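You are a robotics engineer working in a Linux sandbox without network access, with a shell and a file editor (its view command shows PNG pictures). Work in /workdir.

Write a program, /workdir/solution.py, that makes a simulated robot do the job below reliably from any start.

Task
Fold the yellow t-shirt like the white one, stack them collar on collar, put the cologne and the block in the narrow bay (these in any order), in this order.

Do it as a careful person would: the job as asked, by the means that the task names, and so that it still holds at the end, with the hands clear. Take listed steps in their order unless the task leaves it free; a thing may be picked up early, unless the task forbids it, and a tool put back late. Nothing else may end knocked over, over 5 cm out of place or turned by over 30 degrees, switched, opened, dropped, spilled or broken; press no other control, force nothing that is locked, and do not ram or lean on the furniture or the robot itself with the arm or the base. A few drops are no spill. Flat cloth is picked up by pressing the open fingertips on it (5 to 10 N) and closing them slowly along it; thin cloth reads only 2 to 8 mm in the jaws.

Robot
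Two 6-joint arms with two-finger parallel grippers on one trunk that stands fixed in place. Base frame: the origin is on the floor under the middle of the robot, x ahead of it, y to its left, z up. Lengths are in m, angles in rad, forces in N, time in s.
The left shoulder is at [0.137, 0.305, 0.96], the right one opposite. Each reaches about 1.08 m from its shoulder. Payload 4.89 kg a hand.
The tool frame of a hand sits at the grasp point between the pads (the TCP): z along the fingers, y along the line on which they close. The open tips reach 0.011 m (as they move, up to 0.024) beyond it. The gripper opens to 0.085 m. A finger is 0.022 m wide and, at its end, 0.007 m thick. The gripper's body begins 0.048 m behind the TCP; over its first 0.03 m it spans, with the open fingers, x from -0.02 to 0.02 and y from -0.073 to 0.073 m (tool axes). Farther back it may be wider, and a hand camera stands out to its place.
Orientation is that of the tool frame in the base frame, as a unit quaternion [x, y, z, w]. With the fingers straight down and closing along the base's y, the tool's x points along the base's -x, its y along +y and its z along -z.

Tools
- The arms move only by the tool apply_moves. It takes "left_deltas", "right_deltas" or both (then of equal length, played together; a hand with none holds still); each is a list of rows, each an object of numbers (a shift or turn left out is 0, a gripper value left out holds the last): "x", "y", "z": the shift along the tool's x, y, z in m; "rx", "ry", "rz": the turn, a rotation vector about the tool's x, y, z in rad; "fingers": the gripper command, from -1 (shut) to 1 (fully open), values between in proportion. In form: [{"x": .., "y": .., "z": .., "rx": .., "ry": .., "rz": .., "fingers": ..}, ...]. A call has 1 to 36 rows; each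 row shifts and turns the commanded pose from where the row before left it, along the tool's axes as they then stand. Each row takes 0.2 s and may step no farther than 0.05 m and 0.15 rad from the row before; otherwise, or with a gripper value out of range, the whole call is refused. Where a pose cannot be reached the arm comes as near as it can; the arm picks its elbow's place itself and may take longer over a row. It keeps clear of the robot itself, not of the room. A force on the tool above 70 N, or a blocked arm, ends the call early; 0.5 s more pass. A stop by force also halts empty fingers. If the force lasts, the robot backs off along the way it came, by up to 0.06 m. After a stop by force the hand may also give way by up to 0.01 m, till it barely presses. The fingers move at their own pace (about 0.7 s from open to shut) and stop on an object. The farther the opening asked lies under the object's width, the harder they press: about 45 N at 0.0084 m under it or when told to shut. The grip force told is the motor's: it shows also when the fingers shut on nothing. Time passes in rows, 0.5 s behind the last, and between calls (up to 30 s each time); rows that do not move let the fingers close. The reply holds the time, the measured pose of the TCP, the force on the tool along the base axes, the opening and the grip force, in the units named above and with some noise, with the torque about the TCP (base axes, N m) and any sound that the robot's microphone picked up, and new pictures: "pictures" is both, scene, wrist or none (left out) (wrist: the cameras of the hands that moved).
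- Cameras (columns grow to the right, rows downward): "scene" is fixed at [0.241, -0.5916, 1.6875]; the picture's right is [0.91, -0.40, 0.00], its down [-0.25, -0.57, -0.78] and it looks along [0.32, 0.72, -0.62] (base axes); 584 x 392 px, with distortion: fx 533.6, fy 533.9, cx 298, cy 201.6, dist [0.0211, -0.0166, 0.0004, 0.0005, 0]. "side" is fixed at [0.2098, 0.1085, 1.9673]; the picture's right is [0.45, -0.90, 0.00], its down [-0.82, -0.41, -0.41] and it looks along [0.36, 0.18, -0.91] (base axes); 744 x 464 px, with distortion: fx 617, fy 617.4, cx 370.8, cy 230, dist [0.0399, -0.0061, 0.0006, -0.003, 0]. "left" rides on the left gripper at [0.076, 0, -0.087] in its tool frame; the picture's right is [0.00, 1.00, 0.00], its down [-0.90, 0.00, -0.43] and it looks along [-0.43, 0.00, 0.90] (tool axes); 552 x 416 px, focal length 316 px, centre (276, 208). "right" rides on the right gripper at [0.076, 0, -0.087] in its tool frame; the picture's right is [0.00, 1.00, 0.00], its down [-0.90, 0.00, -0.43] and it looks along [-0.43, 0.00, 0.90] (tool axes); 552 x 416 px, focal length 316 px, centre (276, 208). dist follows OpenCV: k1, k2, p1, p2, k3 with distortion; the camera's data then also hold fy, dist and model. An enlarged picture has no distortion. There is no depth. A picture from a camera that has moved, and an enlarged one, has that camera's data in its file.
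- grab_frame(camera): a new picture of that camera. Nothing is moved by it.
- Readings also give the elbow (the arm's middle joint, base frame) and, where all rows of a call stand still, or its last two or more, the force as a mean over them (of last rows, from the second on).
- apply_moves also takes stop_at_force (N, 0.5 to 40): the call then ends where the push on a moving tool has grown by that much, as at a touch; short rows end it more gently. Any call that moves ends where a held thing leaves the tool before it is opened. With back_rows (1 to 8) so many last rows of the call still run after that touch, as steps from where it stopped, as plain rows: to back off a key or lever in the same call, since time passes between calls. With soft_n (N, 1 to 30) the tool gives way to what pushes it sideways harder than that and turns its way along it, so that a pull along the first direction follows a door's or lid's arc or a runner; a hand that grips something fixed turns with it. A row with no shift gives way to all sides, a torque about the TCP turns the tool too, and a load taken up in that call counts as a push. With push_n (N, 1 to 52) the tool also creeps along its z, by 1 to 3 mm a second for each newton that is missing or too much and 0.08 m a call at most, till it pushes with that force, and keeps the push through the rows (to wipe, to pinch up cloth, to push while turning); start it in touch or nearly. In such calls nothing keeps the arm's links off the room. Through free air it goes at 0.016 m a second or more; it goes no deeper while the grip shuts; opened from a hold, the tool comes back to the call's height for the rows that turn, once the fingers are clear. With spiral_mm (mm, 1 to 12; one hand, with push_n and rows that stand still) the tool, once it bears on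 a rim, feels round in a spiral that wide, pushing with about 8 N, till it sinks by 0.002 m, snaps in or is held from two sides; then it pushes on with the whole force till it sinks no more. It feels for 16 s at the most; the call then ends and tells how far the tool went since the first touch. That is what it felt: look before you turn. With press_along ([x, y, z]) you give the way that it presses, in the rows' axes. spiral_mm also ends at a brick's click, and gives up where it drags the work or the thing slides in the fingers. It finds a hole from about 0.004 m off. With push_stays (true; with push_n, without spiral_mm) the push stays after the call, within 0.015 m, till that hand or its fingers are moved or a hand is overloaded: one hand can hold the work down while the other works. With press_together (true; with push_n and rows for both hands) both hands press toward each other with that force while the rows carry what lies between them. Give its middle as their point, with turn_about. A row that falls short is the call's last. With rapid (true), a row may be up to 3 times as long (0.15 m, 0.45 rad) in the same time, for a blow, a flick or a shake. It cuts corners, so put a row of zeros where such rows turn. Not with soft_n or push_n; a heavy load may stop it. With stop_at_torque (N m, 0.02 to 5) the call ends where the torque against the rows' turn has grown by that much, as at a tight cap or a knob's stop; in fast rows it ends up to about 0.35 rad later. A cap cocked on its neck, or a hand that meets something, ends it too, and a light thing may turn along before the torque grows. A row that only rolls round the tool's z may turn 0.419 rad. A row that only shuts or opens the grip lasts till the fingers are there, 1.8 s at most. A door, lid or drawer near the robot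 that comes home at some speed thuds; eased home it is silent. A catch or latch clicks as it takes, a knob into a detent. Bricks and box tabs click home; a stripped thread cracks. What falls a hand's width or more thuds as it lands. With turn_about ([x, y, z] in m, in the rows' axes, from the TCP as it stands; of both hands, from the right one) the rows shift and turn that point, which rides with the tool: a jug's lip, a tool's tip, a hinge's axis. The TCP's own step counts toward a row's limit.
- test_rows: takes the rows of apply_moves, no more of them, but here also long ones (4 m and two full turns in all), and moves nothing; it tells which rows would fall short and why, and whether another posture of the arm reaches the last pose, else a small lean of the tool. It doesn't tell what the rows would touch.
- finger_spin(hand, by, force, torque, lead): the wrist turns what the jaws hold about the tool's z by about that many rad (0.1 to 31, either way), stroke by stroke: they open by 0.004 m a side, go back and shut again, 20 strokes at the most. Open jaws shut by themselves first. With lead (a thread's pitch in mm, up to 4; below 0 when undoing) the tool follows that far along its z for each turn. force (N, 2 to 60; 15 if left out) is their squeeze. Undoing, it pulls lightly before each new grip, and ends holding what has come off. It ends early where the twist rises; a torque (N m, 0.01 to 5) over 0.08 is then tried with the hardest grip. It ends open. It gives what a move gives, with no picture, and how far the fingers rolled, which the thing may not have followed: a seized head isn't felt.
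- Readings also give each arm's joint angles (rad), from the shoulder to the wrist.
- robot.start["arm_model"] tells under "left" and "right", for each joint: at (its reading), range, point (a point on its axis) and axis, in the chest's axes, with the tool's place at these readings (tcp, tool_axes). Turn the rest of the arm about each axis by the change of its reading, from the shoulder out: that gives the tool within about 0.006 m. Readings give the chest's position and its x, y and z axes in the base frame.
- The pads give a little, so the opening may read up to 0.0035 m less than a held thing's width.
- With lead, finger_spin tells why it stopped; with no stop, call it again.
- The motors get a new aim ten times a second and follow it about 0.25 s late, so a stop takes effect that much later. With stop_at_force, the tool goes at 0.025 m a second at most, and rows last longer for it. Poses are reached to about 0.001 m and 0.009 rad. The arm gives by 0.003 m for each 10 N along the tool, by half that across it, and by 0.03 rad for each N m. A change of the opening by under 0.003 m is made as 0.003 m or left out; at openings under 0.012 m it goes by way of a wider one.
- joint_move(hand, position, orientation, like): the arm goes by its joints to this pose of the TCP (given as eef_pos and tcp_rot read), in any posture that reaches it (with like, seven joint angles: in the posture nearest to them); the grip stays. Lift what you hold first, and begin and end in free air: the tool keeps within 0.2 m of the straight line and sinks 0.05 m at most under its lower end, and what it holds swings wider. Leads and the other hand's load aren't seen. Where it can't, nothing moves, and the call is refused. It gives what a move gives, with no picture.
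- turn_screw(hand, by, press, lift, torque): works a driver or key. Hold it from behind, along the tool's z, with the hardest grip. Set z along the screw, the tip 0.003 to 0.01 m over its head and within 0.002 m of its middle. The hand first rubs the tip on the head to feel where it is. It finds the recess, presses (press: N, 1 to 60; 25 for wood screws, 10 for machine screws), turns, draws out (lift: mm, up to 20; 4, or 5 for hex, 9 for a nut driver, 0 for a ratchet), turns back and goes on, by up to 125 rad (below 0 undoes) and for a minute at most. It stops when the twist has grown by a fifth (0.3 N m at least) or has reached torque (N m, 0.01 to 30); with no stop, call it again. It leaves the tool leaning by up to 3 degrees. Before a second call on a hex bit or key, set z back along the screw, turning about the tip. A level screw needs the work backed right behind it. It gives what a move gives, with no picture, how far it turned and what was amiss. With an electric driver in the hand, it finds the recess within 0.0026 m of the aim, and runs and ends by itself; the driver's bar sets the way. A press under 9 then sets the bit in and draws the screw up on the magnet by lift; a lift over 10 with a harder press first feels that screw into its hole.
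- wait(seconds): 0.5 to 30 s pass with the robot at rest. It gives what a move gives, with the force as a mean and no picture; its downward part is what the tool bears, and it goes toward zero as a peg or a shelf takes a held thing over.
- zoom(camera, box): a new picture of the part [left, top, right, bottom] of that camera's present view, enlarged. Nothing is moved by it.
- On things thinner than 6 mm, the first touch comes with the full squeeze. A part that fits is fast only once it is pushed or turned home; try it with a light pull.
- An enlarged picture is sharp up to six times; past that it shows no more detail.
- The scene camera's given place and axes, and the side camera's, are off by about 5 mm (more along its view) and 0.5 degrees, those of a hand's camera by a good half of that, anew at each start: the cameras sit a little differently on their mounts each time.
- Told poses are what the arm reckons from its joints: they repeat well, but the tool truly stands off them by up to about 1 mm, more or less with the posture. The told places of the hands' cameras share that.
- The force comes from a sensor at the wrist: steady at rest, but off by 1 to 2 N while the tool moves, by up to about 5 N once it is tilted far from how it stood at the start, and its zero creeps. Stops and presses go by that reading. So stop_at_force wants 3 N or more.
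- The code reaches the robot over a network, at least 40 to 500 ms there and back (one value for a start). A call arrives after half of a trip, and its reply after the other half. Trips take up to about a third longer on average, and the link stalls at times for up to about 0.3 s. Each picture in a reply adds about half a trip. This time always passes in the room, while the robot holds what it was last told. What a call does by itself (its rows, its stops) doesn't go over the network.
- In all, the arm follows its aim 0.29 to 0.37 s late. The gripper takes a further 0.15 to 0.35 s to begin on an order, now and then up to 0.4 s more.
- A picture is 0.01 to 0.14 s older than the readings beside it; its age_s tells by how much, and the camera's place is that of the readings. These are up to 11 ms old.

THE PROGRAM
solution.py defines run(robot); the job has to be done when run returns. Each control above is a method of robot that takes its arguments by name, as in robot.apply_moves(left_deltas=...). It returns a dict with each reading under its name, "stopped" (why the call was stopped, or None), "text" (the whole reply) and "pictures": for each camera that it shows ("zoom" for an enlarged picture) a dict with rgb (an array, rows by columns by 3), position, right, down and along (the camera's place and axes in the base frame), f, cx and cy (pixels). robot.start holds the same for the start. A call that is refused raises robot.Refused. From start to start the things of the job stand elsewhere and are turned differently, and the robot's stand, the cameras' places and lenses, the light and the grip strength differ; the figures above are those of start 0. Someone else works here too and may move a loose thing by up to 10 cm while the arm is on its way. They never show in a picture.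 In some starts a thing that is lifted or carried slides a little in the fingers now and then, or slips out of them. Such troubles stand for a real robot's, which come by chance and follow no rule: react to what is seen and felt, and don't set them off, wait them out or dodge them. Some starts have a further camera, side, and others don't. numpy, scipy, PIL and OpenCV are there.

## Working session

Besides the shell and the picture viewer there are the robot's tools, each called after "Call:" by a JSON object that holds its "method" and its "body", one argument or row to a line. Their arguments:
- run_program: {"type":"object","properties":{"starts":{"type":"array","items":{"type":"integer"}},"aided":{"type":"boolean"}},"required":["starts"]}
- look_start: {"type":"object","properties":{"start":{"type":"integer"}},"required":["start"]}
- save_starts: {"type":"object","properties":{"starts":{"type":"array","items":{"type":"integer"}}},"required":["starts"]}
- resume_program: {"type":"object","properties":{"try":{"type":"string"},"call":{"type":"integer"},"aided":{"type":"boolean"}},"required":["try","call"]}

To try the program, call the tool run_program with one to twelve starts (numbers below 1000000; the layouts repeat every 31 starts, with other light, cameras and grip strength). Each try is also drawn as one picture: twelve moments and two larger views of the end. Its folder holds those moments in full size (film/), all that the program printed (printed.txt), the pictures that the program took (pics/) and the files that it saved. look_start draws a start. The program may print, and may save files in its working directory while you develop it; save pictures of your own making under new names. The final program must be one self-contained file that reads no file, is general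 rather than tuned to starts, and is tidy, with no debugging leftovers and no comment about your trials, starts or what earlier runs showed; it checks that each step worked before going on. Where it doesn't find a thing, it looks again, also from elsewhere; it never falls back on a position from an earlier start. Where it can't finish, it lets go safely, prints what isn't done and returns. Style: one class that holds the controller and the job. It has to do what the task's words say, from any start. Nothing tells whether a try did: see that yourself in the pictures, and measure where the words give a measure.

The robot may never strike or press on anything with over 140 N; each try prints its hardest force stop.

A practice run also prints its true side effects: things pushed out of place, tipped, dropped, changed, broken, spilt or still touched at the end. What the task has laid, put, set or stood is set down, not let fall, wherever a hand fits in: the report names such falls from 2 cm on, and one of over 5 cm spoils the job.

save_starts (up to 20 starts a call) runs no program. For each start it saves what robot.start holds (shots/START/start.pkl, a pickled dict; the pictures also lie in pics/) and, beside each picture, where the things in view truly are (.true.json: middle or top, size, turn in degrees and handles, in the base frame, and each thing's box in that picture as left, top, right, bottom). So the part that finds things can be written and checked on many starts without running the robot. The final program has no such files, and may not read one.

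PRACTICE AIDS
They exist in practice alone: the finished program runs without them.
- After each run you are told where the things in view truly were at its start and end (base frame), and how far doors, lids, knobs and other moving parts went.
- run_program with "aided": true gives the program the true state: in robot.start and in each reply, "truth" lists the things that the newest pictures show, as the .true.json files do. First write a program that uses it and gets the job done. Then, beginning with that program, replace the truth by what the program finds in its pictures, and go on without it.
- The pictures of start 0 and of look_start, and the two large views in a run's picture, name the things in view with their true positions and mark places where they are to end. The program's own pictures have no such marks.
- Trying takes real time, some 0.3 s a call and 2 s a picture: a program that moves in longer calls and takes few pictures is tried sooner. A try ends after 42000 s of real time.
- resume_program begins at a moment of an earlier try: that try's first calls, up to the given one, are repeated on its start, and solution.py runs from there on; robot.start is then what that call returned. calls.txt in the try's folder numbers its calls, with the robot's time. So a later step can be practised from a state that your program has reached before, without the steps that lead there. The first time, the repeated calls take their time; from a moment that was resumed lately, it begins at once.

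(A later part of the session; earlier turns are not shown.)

View /workdir/view/b.png

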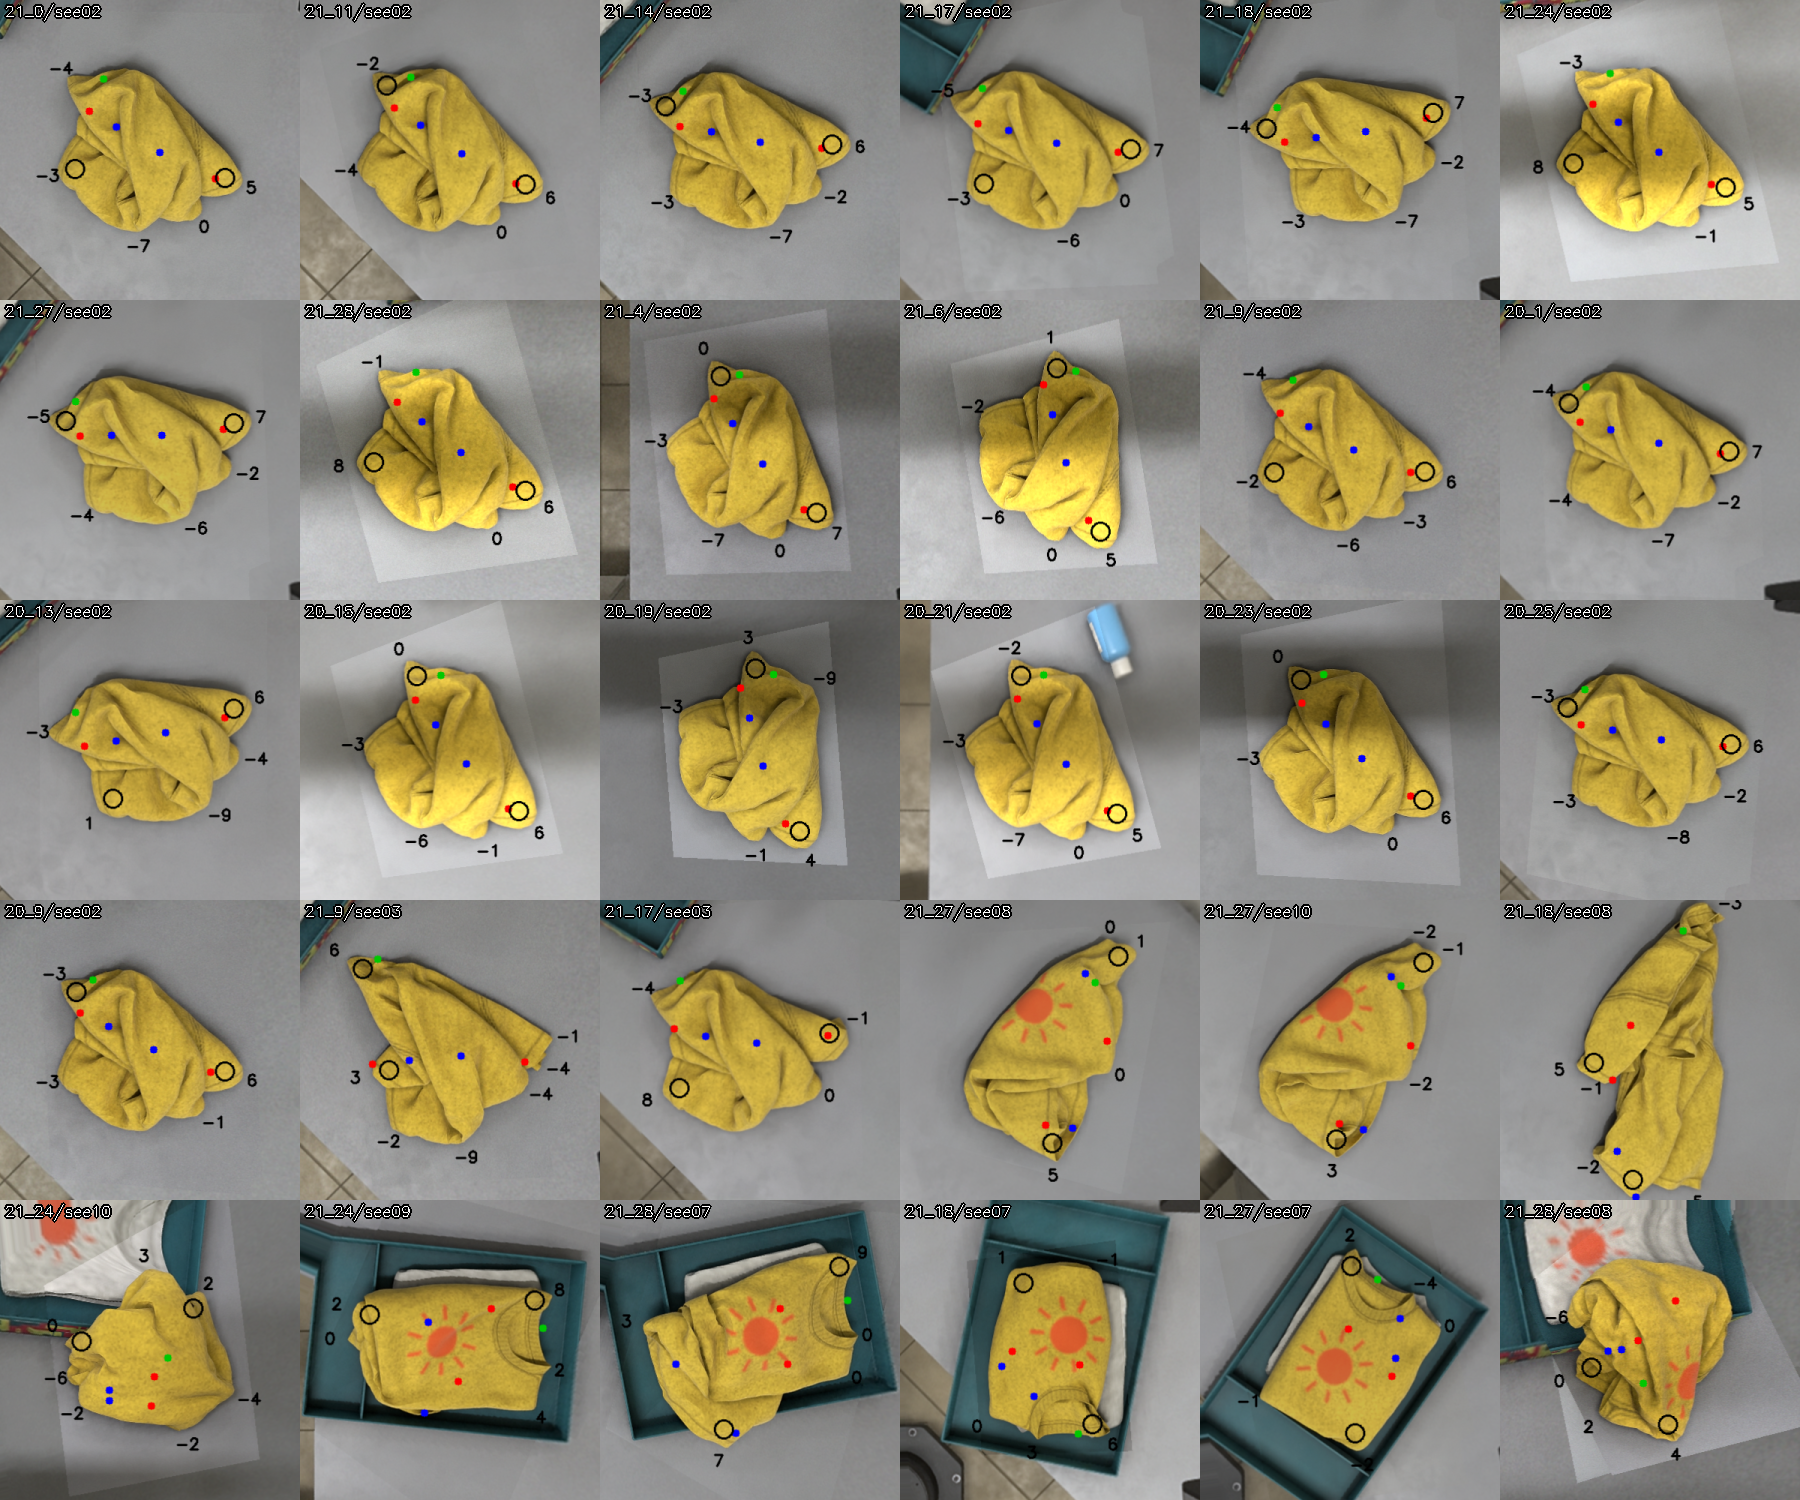

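View /workdir/view/a.png

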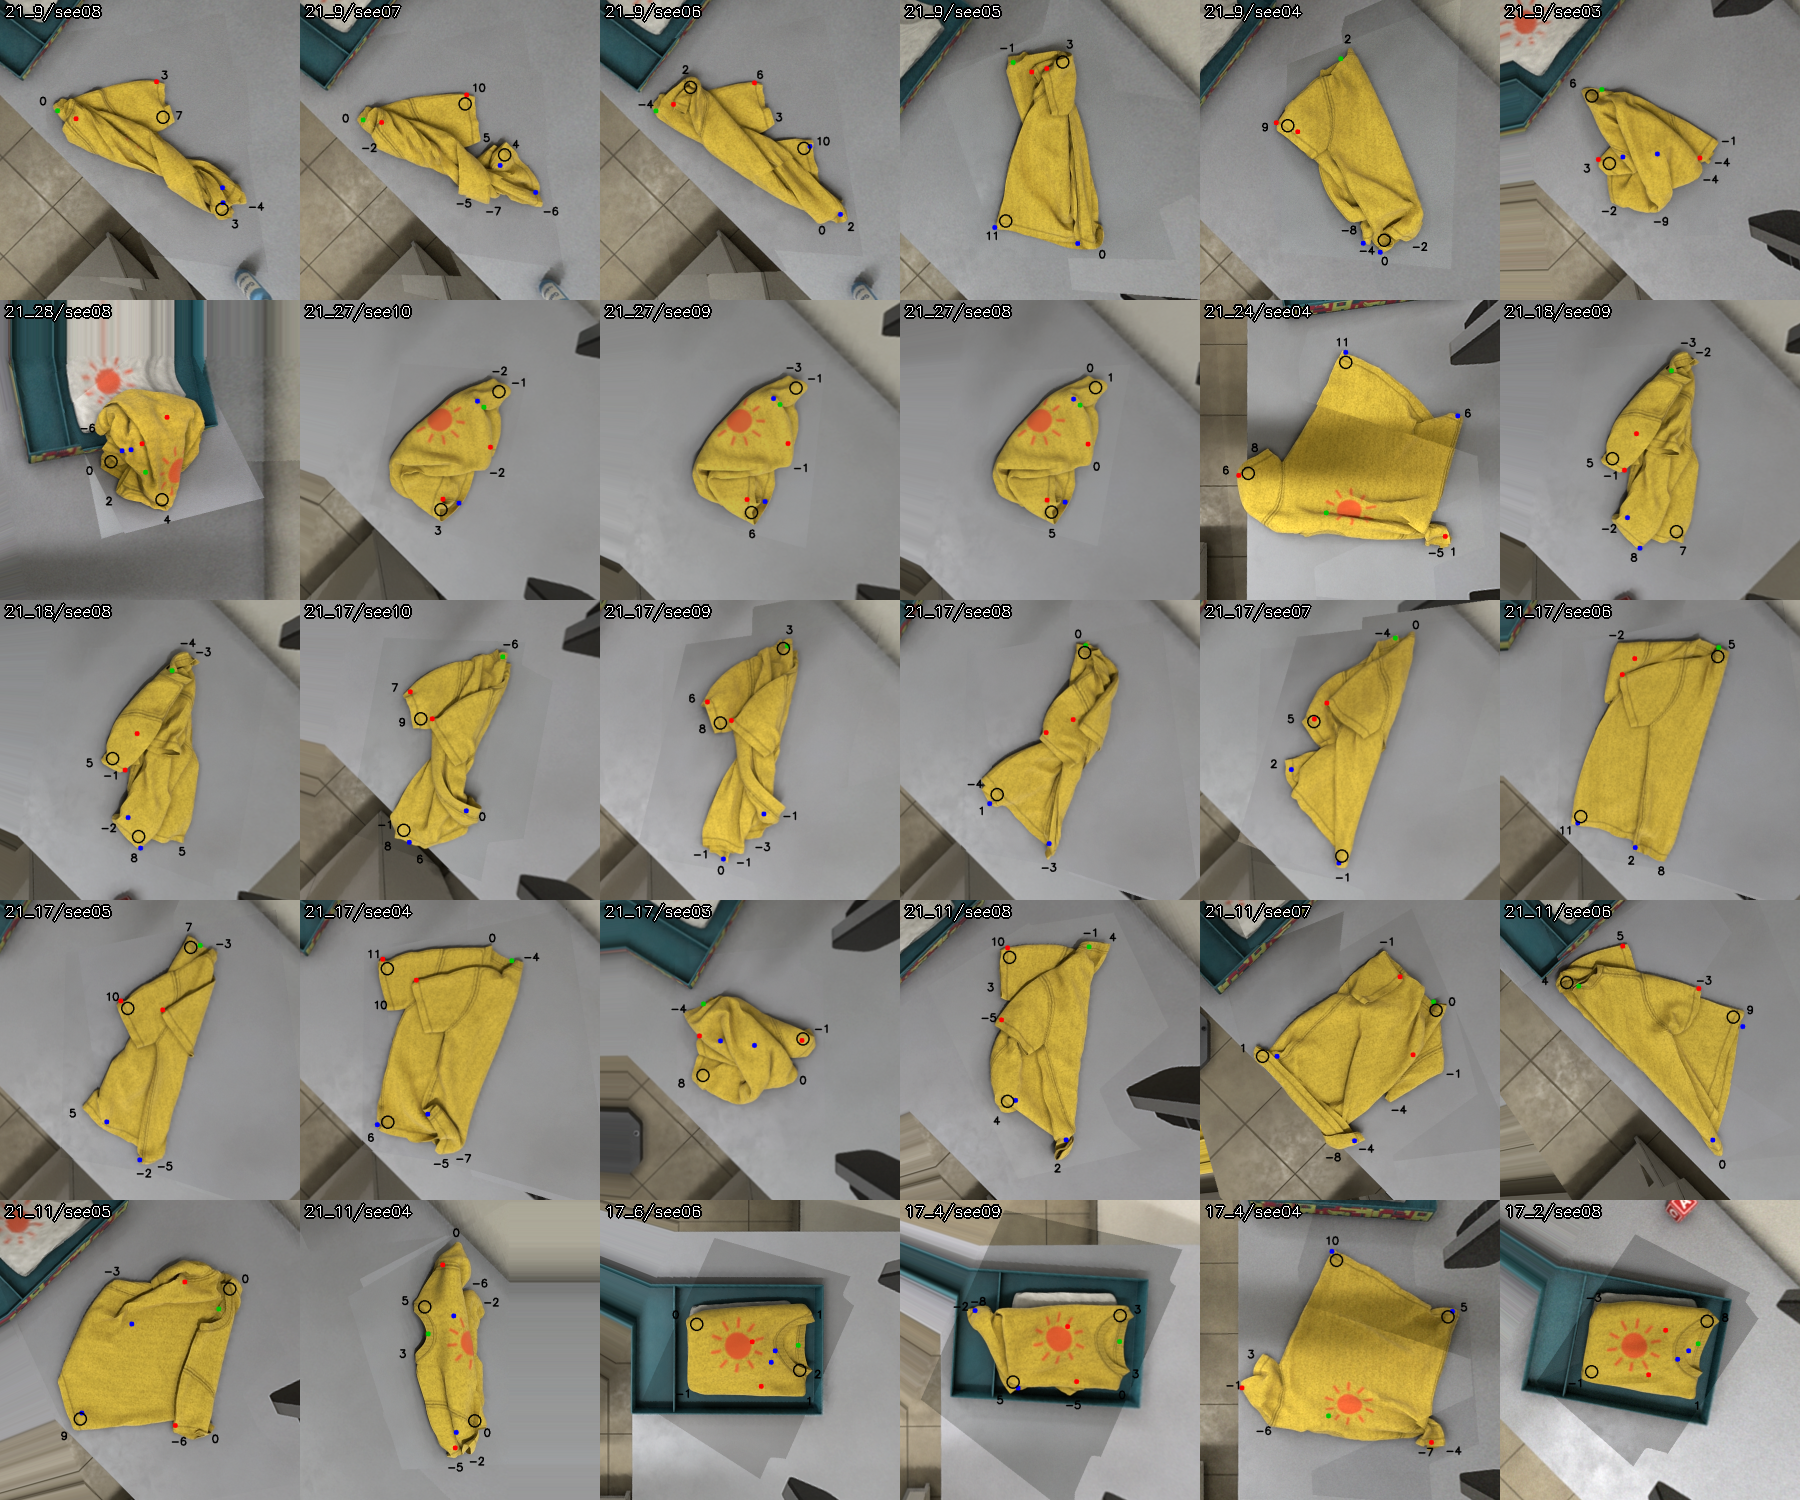

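```bash
cd /workdir; wc -l src/*.py; cat src/a_core.py
```

```text
   398 src/a_core.py
   347 src/b_see.py
   362 src/c_things.py
   135 src/ca_tray.py
   458 src/d_cloth.py
   105 src/e_open.py
   148 src/f_fold.py
    69 src/g_job.py
     4 src/z_run.py
  2026 total
"""Fold the yellow t-shirt, stack it on the white one and put cologne and block into the narrow bay."""
import contextlib
import itertools

import cv2
import numpy as np
from scipy import ndimage, optimize, spatial
from scipy.spatial.transform import Rotation

HANDS = ('left', 'right')
UP = np.array([0.0, 0.0, 1.0])
TIP = 0.024                      # the shut fingertips reach this far beyond the TCP
OPEN = 0.085
MOST_LEAN, MOST_ROLL = 1.4, 2.75
CAMERA = np.array([0.076, 0.0, -0.087])
FINGERS_DOWN = np.diag([-1.0, 1.0, -1.0])
TRAY_HEIGHT, TRAY_FLOOR, PILE_HEIGHT, STACK_HEIGHT = 0.034, 0.004, 0.022, 0.07
BLOCK_SIDE = 0.04
BOTTLE_RADIUS, BOTTLE_MIDDLE, BOTTLE_HEIGHT = 0.018, 0.033, 0.09
BOTTLE = [(BOTTLE_RADIUS, 0.002), (BOTTLE_RADIUS, 0.056), (0.014, 0.065), (0.0108, 0.068)]     # rings: (radius, height)
LABEL = (0.009, 0.052)
CAP = [BOTTLE[-1], (BOTTLE[-1][0], BOTTLE_HEIGHT)]
MOST_MOVES = 32                  # so many times the shirt is handled before the job is given up
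FELL_SHORT = 'a hand fell short'
MAP_STEP = 0.001
STITCH = 0.035                   # how much darker a row of stitches is than the cloth beside it

# Half of the flat shirt's outline (along from the hem, across from the middle), and the edges between its points.
PATTERN = np.array([(0.0, 0.0), (0.0, 0.149), (0.253, 0.152), (0.244, 0.187), (0.331, 0.243), (0.403, 0.135),
                    (0.44, 0.054), (0.427, 0.03), (0.423, 0.0)])
EDGES = ('hem', 'side', 'armpit', 'cuff', 'sleeve', 'shoulder', 'collar', 'collar')
PRINT = np.array([0.292, 0.0])   # the middle of the print on the front
HALFWAY = 0.215                  # the shirt is folded in two this far from the hem,
CREASE = 0.093                   # and its sides are folded under along lines this far from the middle
SIDE_GRIPS = (0.152, 0.018)      # such a line is held at these distances from the first fold
LONGEST = 0.52                   # from a cuff to the far corner of the hem
PLEAT = 0.018                    # a pinch draws this much cloth into the jaws from either side
SHAPES = dict(flat=(PATTERN, EDGES),
              halved=(np.array([(HALFWAY, 0.0), (HALFWAY, 0.15), *PATTERN[2:]]), ('fold', *EDGES[1:])),
              folded=(np.array([(HALFWAY, 0.0), (HALFWAY, CREASE), (0.421, CREASE), *PATTERN[6:]]), ('fold', 'side', *EDGES[5:])))
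LEVELS = dict(flat=0.006, halved=0.016, folded=0.04)     # heights over the table at which these shapes are mapped

# Ways to hang the shirt between the hands: the likely and the longest span, the length that hangs down, and half
# of the outline that it covers once it is laid down, from the middle between the hands. One of the pairs of places
# 'next' should then lie within 'reach' of the hands. 'finish' is the end of the way down: (way left, height).
PLAIN_FINISH = [(0.13, 0.17), (0.02, 0.045), (0.0, 0.015)]
CORNER_HOLD = dict(span=0.37, longest=0.5, hang=0.31, half=[(0.02, 0.22), (-0.2, 0.2), (-0.3, 0.08)],
                   next=[[(-0.28, -0.05), (-0.28, 0.05)]], reach=1.04, finish=PLAIN_FINISH)
SHOULDER_HOLD = dict(span=0.28, longest=0.4, hang=0.385, half=(PATTERN[1:7] - [0.38, 0])[::-1],
                     next=[[(-0.175, 0.135), (-0.175, -0.135)]], reach=0.97, finish=PLAIN_FINISH)
HEM_HOLD = dict(span=0.23, longest=0.31, hang=0.425, half=[0.015, 0] - PATTERN[1:7] * [1, -1],
                next=[[(-0.19, 0.135), (-0.19, -0.135)]], reach=0.97, finish=PLAIN_FINISH)
HALF_HOLD = dict(span=0.27, longest=0.32, hang=0.225, half=[HALFWAY + PLEAT, 0] - SHAPES['halved'][0][1:7] * [1, -1],
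                 next=[[(PLEAT - grip, y) for grip in SIDE_GRIPS] for y in (CREASE, -CREASE)], reach=0.97,
                 finish=[(0.13, 0.125), (0.05, 0.05), (0.015, 0.02)])

# The way of the hands over the pile: (across, height). It lays one side down, turns back and ends with the other.
SIDE_LAY = [(0.1, 0.335), (-0.013, 0.23), (-0.096, 0.183), (-0.055, 0.152), (0.015, 0.061), (0.06, 0.028), (0.075, 0.019)]


class Failed(Exception):
    """A step could not be done."""


class Slipped(Exception):
    """A hand has lost its hold on the cloth."""


def unit(v):
    v = np.asarray(v, float)
    return v / np.maximum(np.linalg.norm(v, axis=-1, keepdims=True), 1e-9)


def heading(angle):
    return np.stack([np.cos(angle), np.sin(angle)], -1)


def angle_of(v):
    return np.arctan2(v[..., 1], v[..., 0])


def left_of(v):
    return np.stack([-v[..., 1], v[..., 0]], -1)


def wrap(angle):
    return (angle + np.pi) % (2 * np.pi) - np.pi


def length(v):
    return np.linalg.norm(v, axis=-1)


def at_height(xy, z):
    xy = np.asarray(xy, float)
    return np.concatenate([xy, np.broadcast_to(z, xy.shape[:-1])[..., None]], -1)


def other_than(hand):
    return HANDS[1 - HANDS.index(hand)]


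def disc(radius):
    return cv2.getStructuringElement(cv2.MORPH_ELLIPSE, (2 * int(radius) + 1,) * 2)


def morph(mask, operation, radius):
    return cv2.morphologyEx(mask.astype(np.uint8), operation, disc(radius)) > 0


def largest(mask):
    count, labels, stats, _ = cv2.connectedComponentsWithStats(mask.astype(np.uint8))
    return labels == 1 + np.argmax(stats[1:, cv2.CC_STAT_AREA]) if count > 1 else mask & False


class Job:
    """Controller and job.

    A hand pose is the vector [x, y, z, yaw, lean x, lean y, opening]: the place of the fingertips, the way
    that the hand camera faces, the lean of the fingers away from straight down, and the opening of the jaws.
    """

    def __init__(self, robot):
        self.robot = robot
        self.state = robot.start
        self.arms = {hand: self.measure_arm(hand) for hand in HANDS}
        self.opening = {hand: self.state[hand + '_grip_width'] for hand in HANDS}
        self.baseline = unit(self.arms['left']['base'] - self.arms['right']['base'])[:2]
        self.z = 0.75
        self.table = self.tray = self.pile = self.bay = None
        self.things, self.gains = {}, {}
        self.shirt_at = self.shirt_outline = self.twist = None
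        self.tray_home, self.tray_aside, self.tray_drawn = None, None, False
        self.shape, self.holds, self.let_go_at, self.moves = 'flat', [], [], 0

    def note(self, text):
        print('%6.1f s: %s' % (self.state['clock'], text), flush=True)

    # ---------------------------------------------------------------- kinematics

    def measure_arm(self, hand):
        """Link lengths and joint ranges from the robot's own arm model."""
        model, joints = self.state['arm_model'][hand], [0, 1, 3, 4, 5, 6]
        point = np.array(model['point'])[joints] + self.state['chest position']
        axis = np.array(model['axis'])[joints]
        tcp = np.array(model['tcp']) + self.state['chest position']
        return dict(base=point[0], side=-np.sign(axis[0][2]), limits=np.array(model['range'])[joints],
                    upper=length(np.cross(point[2] - point[1], axis[1])),
                    fore=length(np.cross(point[3] - point[2], axis[1])),
                    offset=(point[4] - point[0]) @ axis[1], wrist=abs((point[5] - point[4]) @ axis[4]),
                    tool=abs((tcp - point[4]) @ axis[5]))

    @staticmethod
    def frame(pose):
        """TCP position and rotation matrix of one pose or of an array of poses."""
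        flat = np.reshape(pose, (-1, 7))
        swing = Rotation.from_rotvec(at_height(-left_of(flat[:, 4:6]), 0.0))
        turn = (swing * Rotation.from_rotvec(flat[:, 3:4] * UP)).as_matrix() @ FINGERS_DOWN
        turn = turn.reshape(np.shape(pose)[:-1] + (3, 3))
        return pose[..., :3] - TIP * turn[..., 2], turn

    def bearing(self, hand, point):
        return angle_of(np.asarray(point)[..., :2] - self.arms[hand]['base'][:2])

    def distance(self, hand, point):
        return length(np.asarray(point)[..., :2] - self.arms[hand]['base'][:2])

    def neutral(self, hand, point):
        """The yaw at which the wrist is in the middle of its range."""
        return self.bearing(hand, point) - np.arcsin(self.arms[hand]['offset'] / np.maximum(self.distance(hand, point), 0.2))

    def pose(self, hand, point, yaw, tilt=0.0, opening=None):
        """A pose that is tilted about the jaws' line; the yaw is unwound to lie within the wrist's range."""
        middle = self.neutral(hand, point)
        return np.array([*point, middle + wrap(yaw - middle), *(tilt * heading(yaw)),
                         self.opening[hand] if opening is None else opening])

    def now(self, hand):
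        """The measured pose of a hand."""
        turn = Rotation.from_quat(self.state[hand + '_tcp_rot'])
        along = turn.apply(UP)
        lean = unit(along[:2]) * np.arccos(np.clip(-along[2], -1, 1))
        facing = (Rotation.from_rotvec(at_height(left_of(lean), 0.0)) * turn).apply([-1.0, 0, 0])
        point = np.array(self.state[hand + '_eef_pos']) + TIP * along
        rolled = self.neutral(hand, point) + self.arms[hand]['side'] * self.state[hand + '_joint angles'][-1]
        return np.array([*point, rolled + wrap(angle_of(facing) - rolled), *lean, self.opening[hand]])

    def joints(self, hand, pose):
        """Joint angles, spare reach, and the chain shoulder, elbow, wrists, TCP, camera."""
        arm = self.arms[hand]
        tcp, turn = self.frame(pose)
        along, across = turn[..., 2], turn[..., 0]
        centre = tcp - arm['tool'] * along
        radius = np.maximum(self.distance(hand, centre), abs(arm['offset']) + 1e-6)
        azimuth = self.bearing(hand, centre) - np.arcsin(arm['offset'] / radius)
        out, normal = at_height(heading(azimuth), 0.0), at_height(left_of(heading(azimuth)), 0.0)
        hinge = unit(np.cross(along, normal))
        wrist = centre - arm['wrist'] * hinge
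        far, high = ((wrist - arm['base']) * out).sum(-1), wrist[..., 2] - arm['base'][2]
        span = np.hypot(far, high)
        upper, fore = arm['upper'], arm['fore']
        bend = np.arccos(np.clip((span ** 2 - upper ** 2 - fore ** 2) / (2 * upper * fore), -1, 1))
        lift = np.arctan2(far, high) - np.arctan2(fore * np.sin(bend), upper + fore * np.cos(bend))
        pitch = lift + bend - np.arctan2((hinge * out).sum(-1), hinge[..., 2]) + np.pi / 2
        roll = np.arctan2((np.cross(hinge, across) * along).sum(-1), -(hinge * across).sum(-1))
        angles = np.stack([-arm['side'] * azimuth, lift, bend, (pitch + 1.3) % (2 * np.pi) - 1.3,
                           np.arccos(np.clip(-arm['side'] * (along * normal).sum(-1), -1, 1)),
                           arm['side'] * roll], -1)
        shoulder = arm['base'] + arm['offset'] * normal
        elbow = arm['base'] + upper * (out * np.sin(lift)[..., None] + UP * np.cos(lift)[..., None])
        chain = [shoulder, elbow + arm['offset'] * normal, elbow, wrist - arm['offset'] * normal, wrist, centre,
                 tcp - 0.05 * along, tcp + turn @ CAMERA]
        return angles, upper + fore - span, np.stack(chain, -2)

    def feasible(self, hand, pose, spare=0.008):
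        """Whether the arm reaches these poses and keeps off the table and the wall behind it."""
        angles, left, chain = self.joints(hand, pose)
        limits = self.arms[hand]['limits']
        good = (left >= spare) & (np.sin(angles[..., 4]) > 0.45)
        good &= ((angles > limits[:, 0] + 0.12) & (angles < limits[:, 1] - 0.12)).all(-1)
        good &= abs(pose[..., 3] - self.neutral(hand, pose) - self.arms[hand]['side'] * angles[..., 5]) < 2.0
        good &= (chain[..., 3:6, 2].min(-1) > self.z + 0.125) & (chain[..., 7, 2] > self.z + 0.042)
        if self.table:
            good &= self.on_table(chain[..., :2])[..., 1].max(-1) < self.table['size'][1] - 0.075
        return good

    def leaned(self, hand, poses, spare=0.008):
        """How far each pose must lean away from the shoulder to be reached (nan where nothing helps)."""
        amounts = np.arange(0.0, MOST_LEAN, 0.05)
        trials = np.repeat(poses[..., None, :], len(amounts), -2)
        trials[..., 4:6] += heading(self.bearing(hand, poses))[..., None, :] * amounts[:, None]
        good = self.feasible(hand, trials, spare) & (length(trials[..., 4:6]) < MOST_LEAN)
        return np.where(good.any(-1), amounts[good.argmax(-1)], np.nan)

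    def within_reach(self, hand, pose):
        """The pose with as much outward lean as it needs."""
        pose = np.array(pose, float)
        pose[4:6] += heading(self.bearing(hand, pose)) * np.nan_to_num(self.leaned(hand, pose), nan=0.6)
        return pose

    def body(self, hand, pose):
        """Points along the links of an arm."""
        chain = self.joints(hand, pose)[2]
        steps = np.linspace(0, 1, 8)[:, None]
        return np.concatenate([chain[..., None, i, :] * (1 - steps) + chain[..., None, i + 1, :] * steps
                               for i in range(chain.shape[-2] - 1)], -2)

    def arm_gap(self, poses):
        """Room between the two arms, less what the robot keeps free round its links, for each pair of poses."""
        one, other = (self.body(hand, poses[hand]) for hand in HANDS)
        radii = np.repeat([0.135, 0.06, 0.065, 0.05, 0.05, 0.045, 0.035], 8)
        return (length(one[..., None, :] - other[..., None, :, :]) - radii - radii[:, None]).min((-1, -2))

    def passes_idle(self, hand, poses):
        """Whether one arm keeps clear of the other one's home."""
        idle = other_than(hand)
        return self.arm_gap({hand: poses, idle: self.home(idle)}) > 0.01

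    def keep_apart(self, dense):
        """Lean the hands outward where the arms would come too close: that draws a wrist back and lifts an elbow."""
        need = {hand: np.zeros(len(dense[hand])) for hand in HANDS}

        def with_lean(hand, amounts):
            return dense[hand] + np.pad(heading(self.bearing(hand, dense[hand])) * amounts[:, None], ((0, 0), (4, 1)))

        for _ in range(16):
            now = {hand: with_lean(hand, need[hand]) for hand in HANDS}
            gap = self.arm_gap(now)
            if gap[1:].min(initial=1) >= 0.005:
                break
            gains = []
            for hand in HANDS:
                trial = with_lean(hand, need[hand] + 0.1)
                allowed = self.feasible(hand, trial, 0.0) & (length(trial[:, 4:6]) < MOST_LEAN) & (gap < 0.005)
                gains.append((self.arm_gap({**now, hand: trial}) - gap) * allowed)
            for i, hand in enumerate(HANDS):
                need[hand] += 0.1 * ((np.argmax(gains, 0) == i) & (gains[i] > 0.001))
        for hand in HANDS:
            spare = np.maximum(MOST_LEAN - length(dense[hand][:, 4:6]), 0)
            dense[hand] = with_lean(hand, np.minimum(self.ramped(need[hand]), spare))

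    # ---------------------------------------------------------------- motion

    def read(self, reply):
        if 'left_eef_pos' in reply:
            self.state = reply
        return reply

    def move(self, paths, speed=0.24, rest=0, **options):
        """Play lists of poses (equally many for each hand) and return why the motion was stopped, if it was."""
        ends = {hand: [self.now(hand)] + [np.asarray(p, float) for p in path] for hand, path in paths.items()}
        dense = {hand: [ends[hand][0]] for hand in paths}
        for leg in range(len(next(iter(paths.values())))):
            count = 1
            for hand in paths:
                a, b = ends[hand][leg:leg + 2]
                count = max(count, length(self.frame(b)[0] - self.frame(a)[0]) / (0.2 * speed),
                            np.hypot(b[3] - a[3], length(b[4:6] - a[4:6])) / 0.135, abs(b[6] - a[6]) / 0.03)
            for hand in paths:
                dense[hand] += list(np.linspace(*ends[hand][leg:leg + 2], int(np.ceil(count - 0.02)) + 1)[1:])
        dense = {hand: self.keep_in_reach(hand, np.array(poses)) for hand, poses in dense.items()}
        if len(dense) == 2:
            self.keep_apart(dense)
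        rows = self.rows(dense)
        for hand in paths:
            rows[hand] += [{}] * rest
        for first in range(0, len(next(iter(rows.values()))), 36):
            batch = {hand + '_deltas': rows[hand][first:first + 36] for hand in paths}
            reply = self.read(self.robot.apply_moves(**batch, **options))
            for hand in paths:
                told = [row['fingers'] for row in batch[hand + '_deltas'] if 'fingers' in row]
                if told:
                    self.opening[hand] = (told[-1] + 1) / 2 * OPEN
            if reply['stopped']:
                return reply['stopped']
        if any(length(self.now(hand)[:3] - dense[hand][-1, :3]) > 0.03 for hand in paths):
            return FELL_SHORT
        return None

    def keep_in_reach(self, hand, poses):
        """Add outward lean, smoothly, wherever a path would leave the arm's reach."""
        need = self.ramped(np.nan_to_num(self.leaned(hand, poses, 0.003)))
        need = np.minimum(need, np.maximum(MOST_LEAN - length(poses[:, 4:6]), 0))
        poses[:, 4:6] += heading(self.bearing(hand, poses)) * need[:, None]
        return poses

    @staticmethod
    def ramped(need):
        """The least values along a path that cover the needs, change gently and begin at zero."""
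        index = np.arange(len(need))
        return np.maximum((need * (index > 0) - 0.06 * abs(index[:, None] - index)).max(1), 0) * (index > 0)

    def rows(self, dense):
        """Rows for apply_moves; a step that is too long for one row is split."""
        frames = {hand: self.frame(poses) for hand, poses in dense.items()}
        rows = {hand: [] for hand in dense}
        for i in range(len(next(iter(dense.values()))) - 1):
            steps = {hand: (tcp[i + 1] - tcp[i], Rotation.from_matrix(turn[i].T @ turn[i + 1]).as_rotvec())
                     for hand, (tcp, turn) in frames.items()}
            parts = max(1, *(int(np.ceil(max(length(s) / 0.0498, length(t) / 0.149))) for s, t in steps.values()))
            for hand, (shift, turn) in steps.items():
                for part in range(parts):
                    axes = frames[hand][1][i] @ Rotation.from_rotvec(turn * part / parts).as_matrix()
                    values = np.concatenate([axes.T @ shift, turn]) / parts
                    row = dict(zip(('x', 'y', 'z', 'rx', 'ry', 'rz'), map(float, values)))
                    if abs(dense[hand][i + 1, 6] - dense[hand][i, 6]) > 1e-5:
                        row['fingers'] = float(np.clip(2 * dense[hand][i + 1, 6] / OPEN - 1, -1, 1))
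                    rows[hand].append(row)
        return rows

    @staticmethod
    def shifted(pose, by=(0, 0, 0), z=None, opening=None):
        pose = np.array(pose, float)
        pose[:len(by)] += by
        if z is not None:
            pose[2] = z
        if opening is not None:
            pose[6] = opening
        return pose

    def route(self, hand, goal, clearance=0.15):
        """Three poses that take a hand up, across and down to its goal."""
        start = self.now(hand)
        level = self.z + clearance
        return [self.within_reach(hand, self.shifted(start, z=level)) if start[2] < level - 0.01 else start,
                self.within_reach(hand, self.shifted(goal, z=level)) if goal[2] < level - 0.01 else goal, goal]

    def home(self, hand):
        base = self.arms[hand]['base']
        return self.pose(hand, [base[0] + 0.36, base[1], self.z + 0.3], 0.0, opening=OPEN)

    def travel(self, goals, clearance=0.15):
        """Take empty hands to their goals through free air, an idle one home first; true if they got there."""
        self.go_home(set(HANDS) - set(goals))
        for direct in (True, False):
            if not self.move({hand: self.route(hand, goal, clearance) for hand, goal in goals.items()}):
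                return True
            if direct:
                self.go_home(HANDS)
        return False

    def go_home(self, hands):
        """Take hands home, one by one; an arm that is stuck on the straight way goes by its joints."""
        for hand in sorted(hands, key=lambda hand: self.distance(hand, self.now(hand))):
            if length((self.now(hand) - self.home(hand))[:6]) > 0.04 and self.move({hand: self.route(hand, self.home(hand), 0.2)}):
                tcp, turn = self.frame(self.home(hand))
                with contextlib.suppress(self.robot.Refused):
                    self.read(self.robot.joint_move(hand=hand, position=tcp.tolist(),
                                                    orientation=Rotation.from_matrix(turn).as_quat().tolist(),
                                                    like=list(self.robot.start[hand + '_joint angles'])))

    def touch_down(self, hand, depth, force=5.0):
        """Lower a hand by at most depth; true if it met something."""
        stop = self.move({hand: [self.shifted(self.now(hand), [0, 0, -depth])]}, speed=0.05, stop_at_force=force)
        return stop not in (None, FELL_SHORT)

    def width(self, hand):
        return self.state[hand + '_grip_width']
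```

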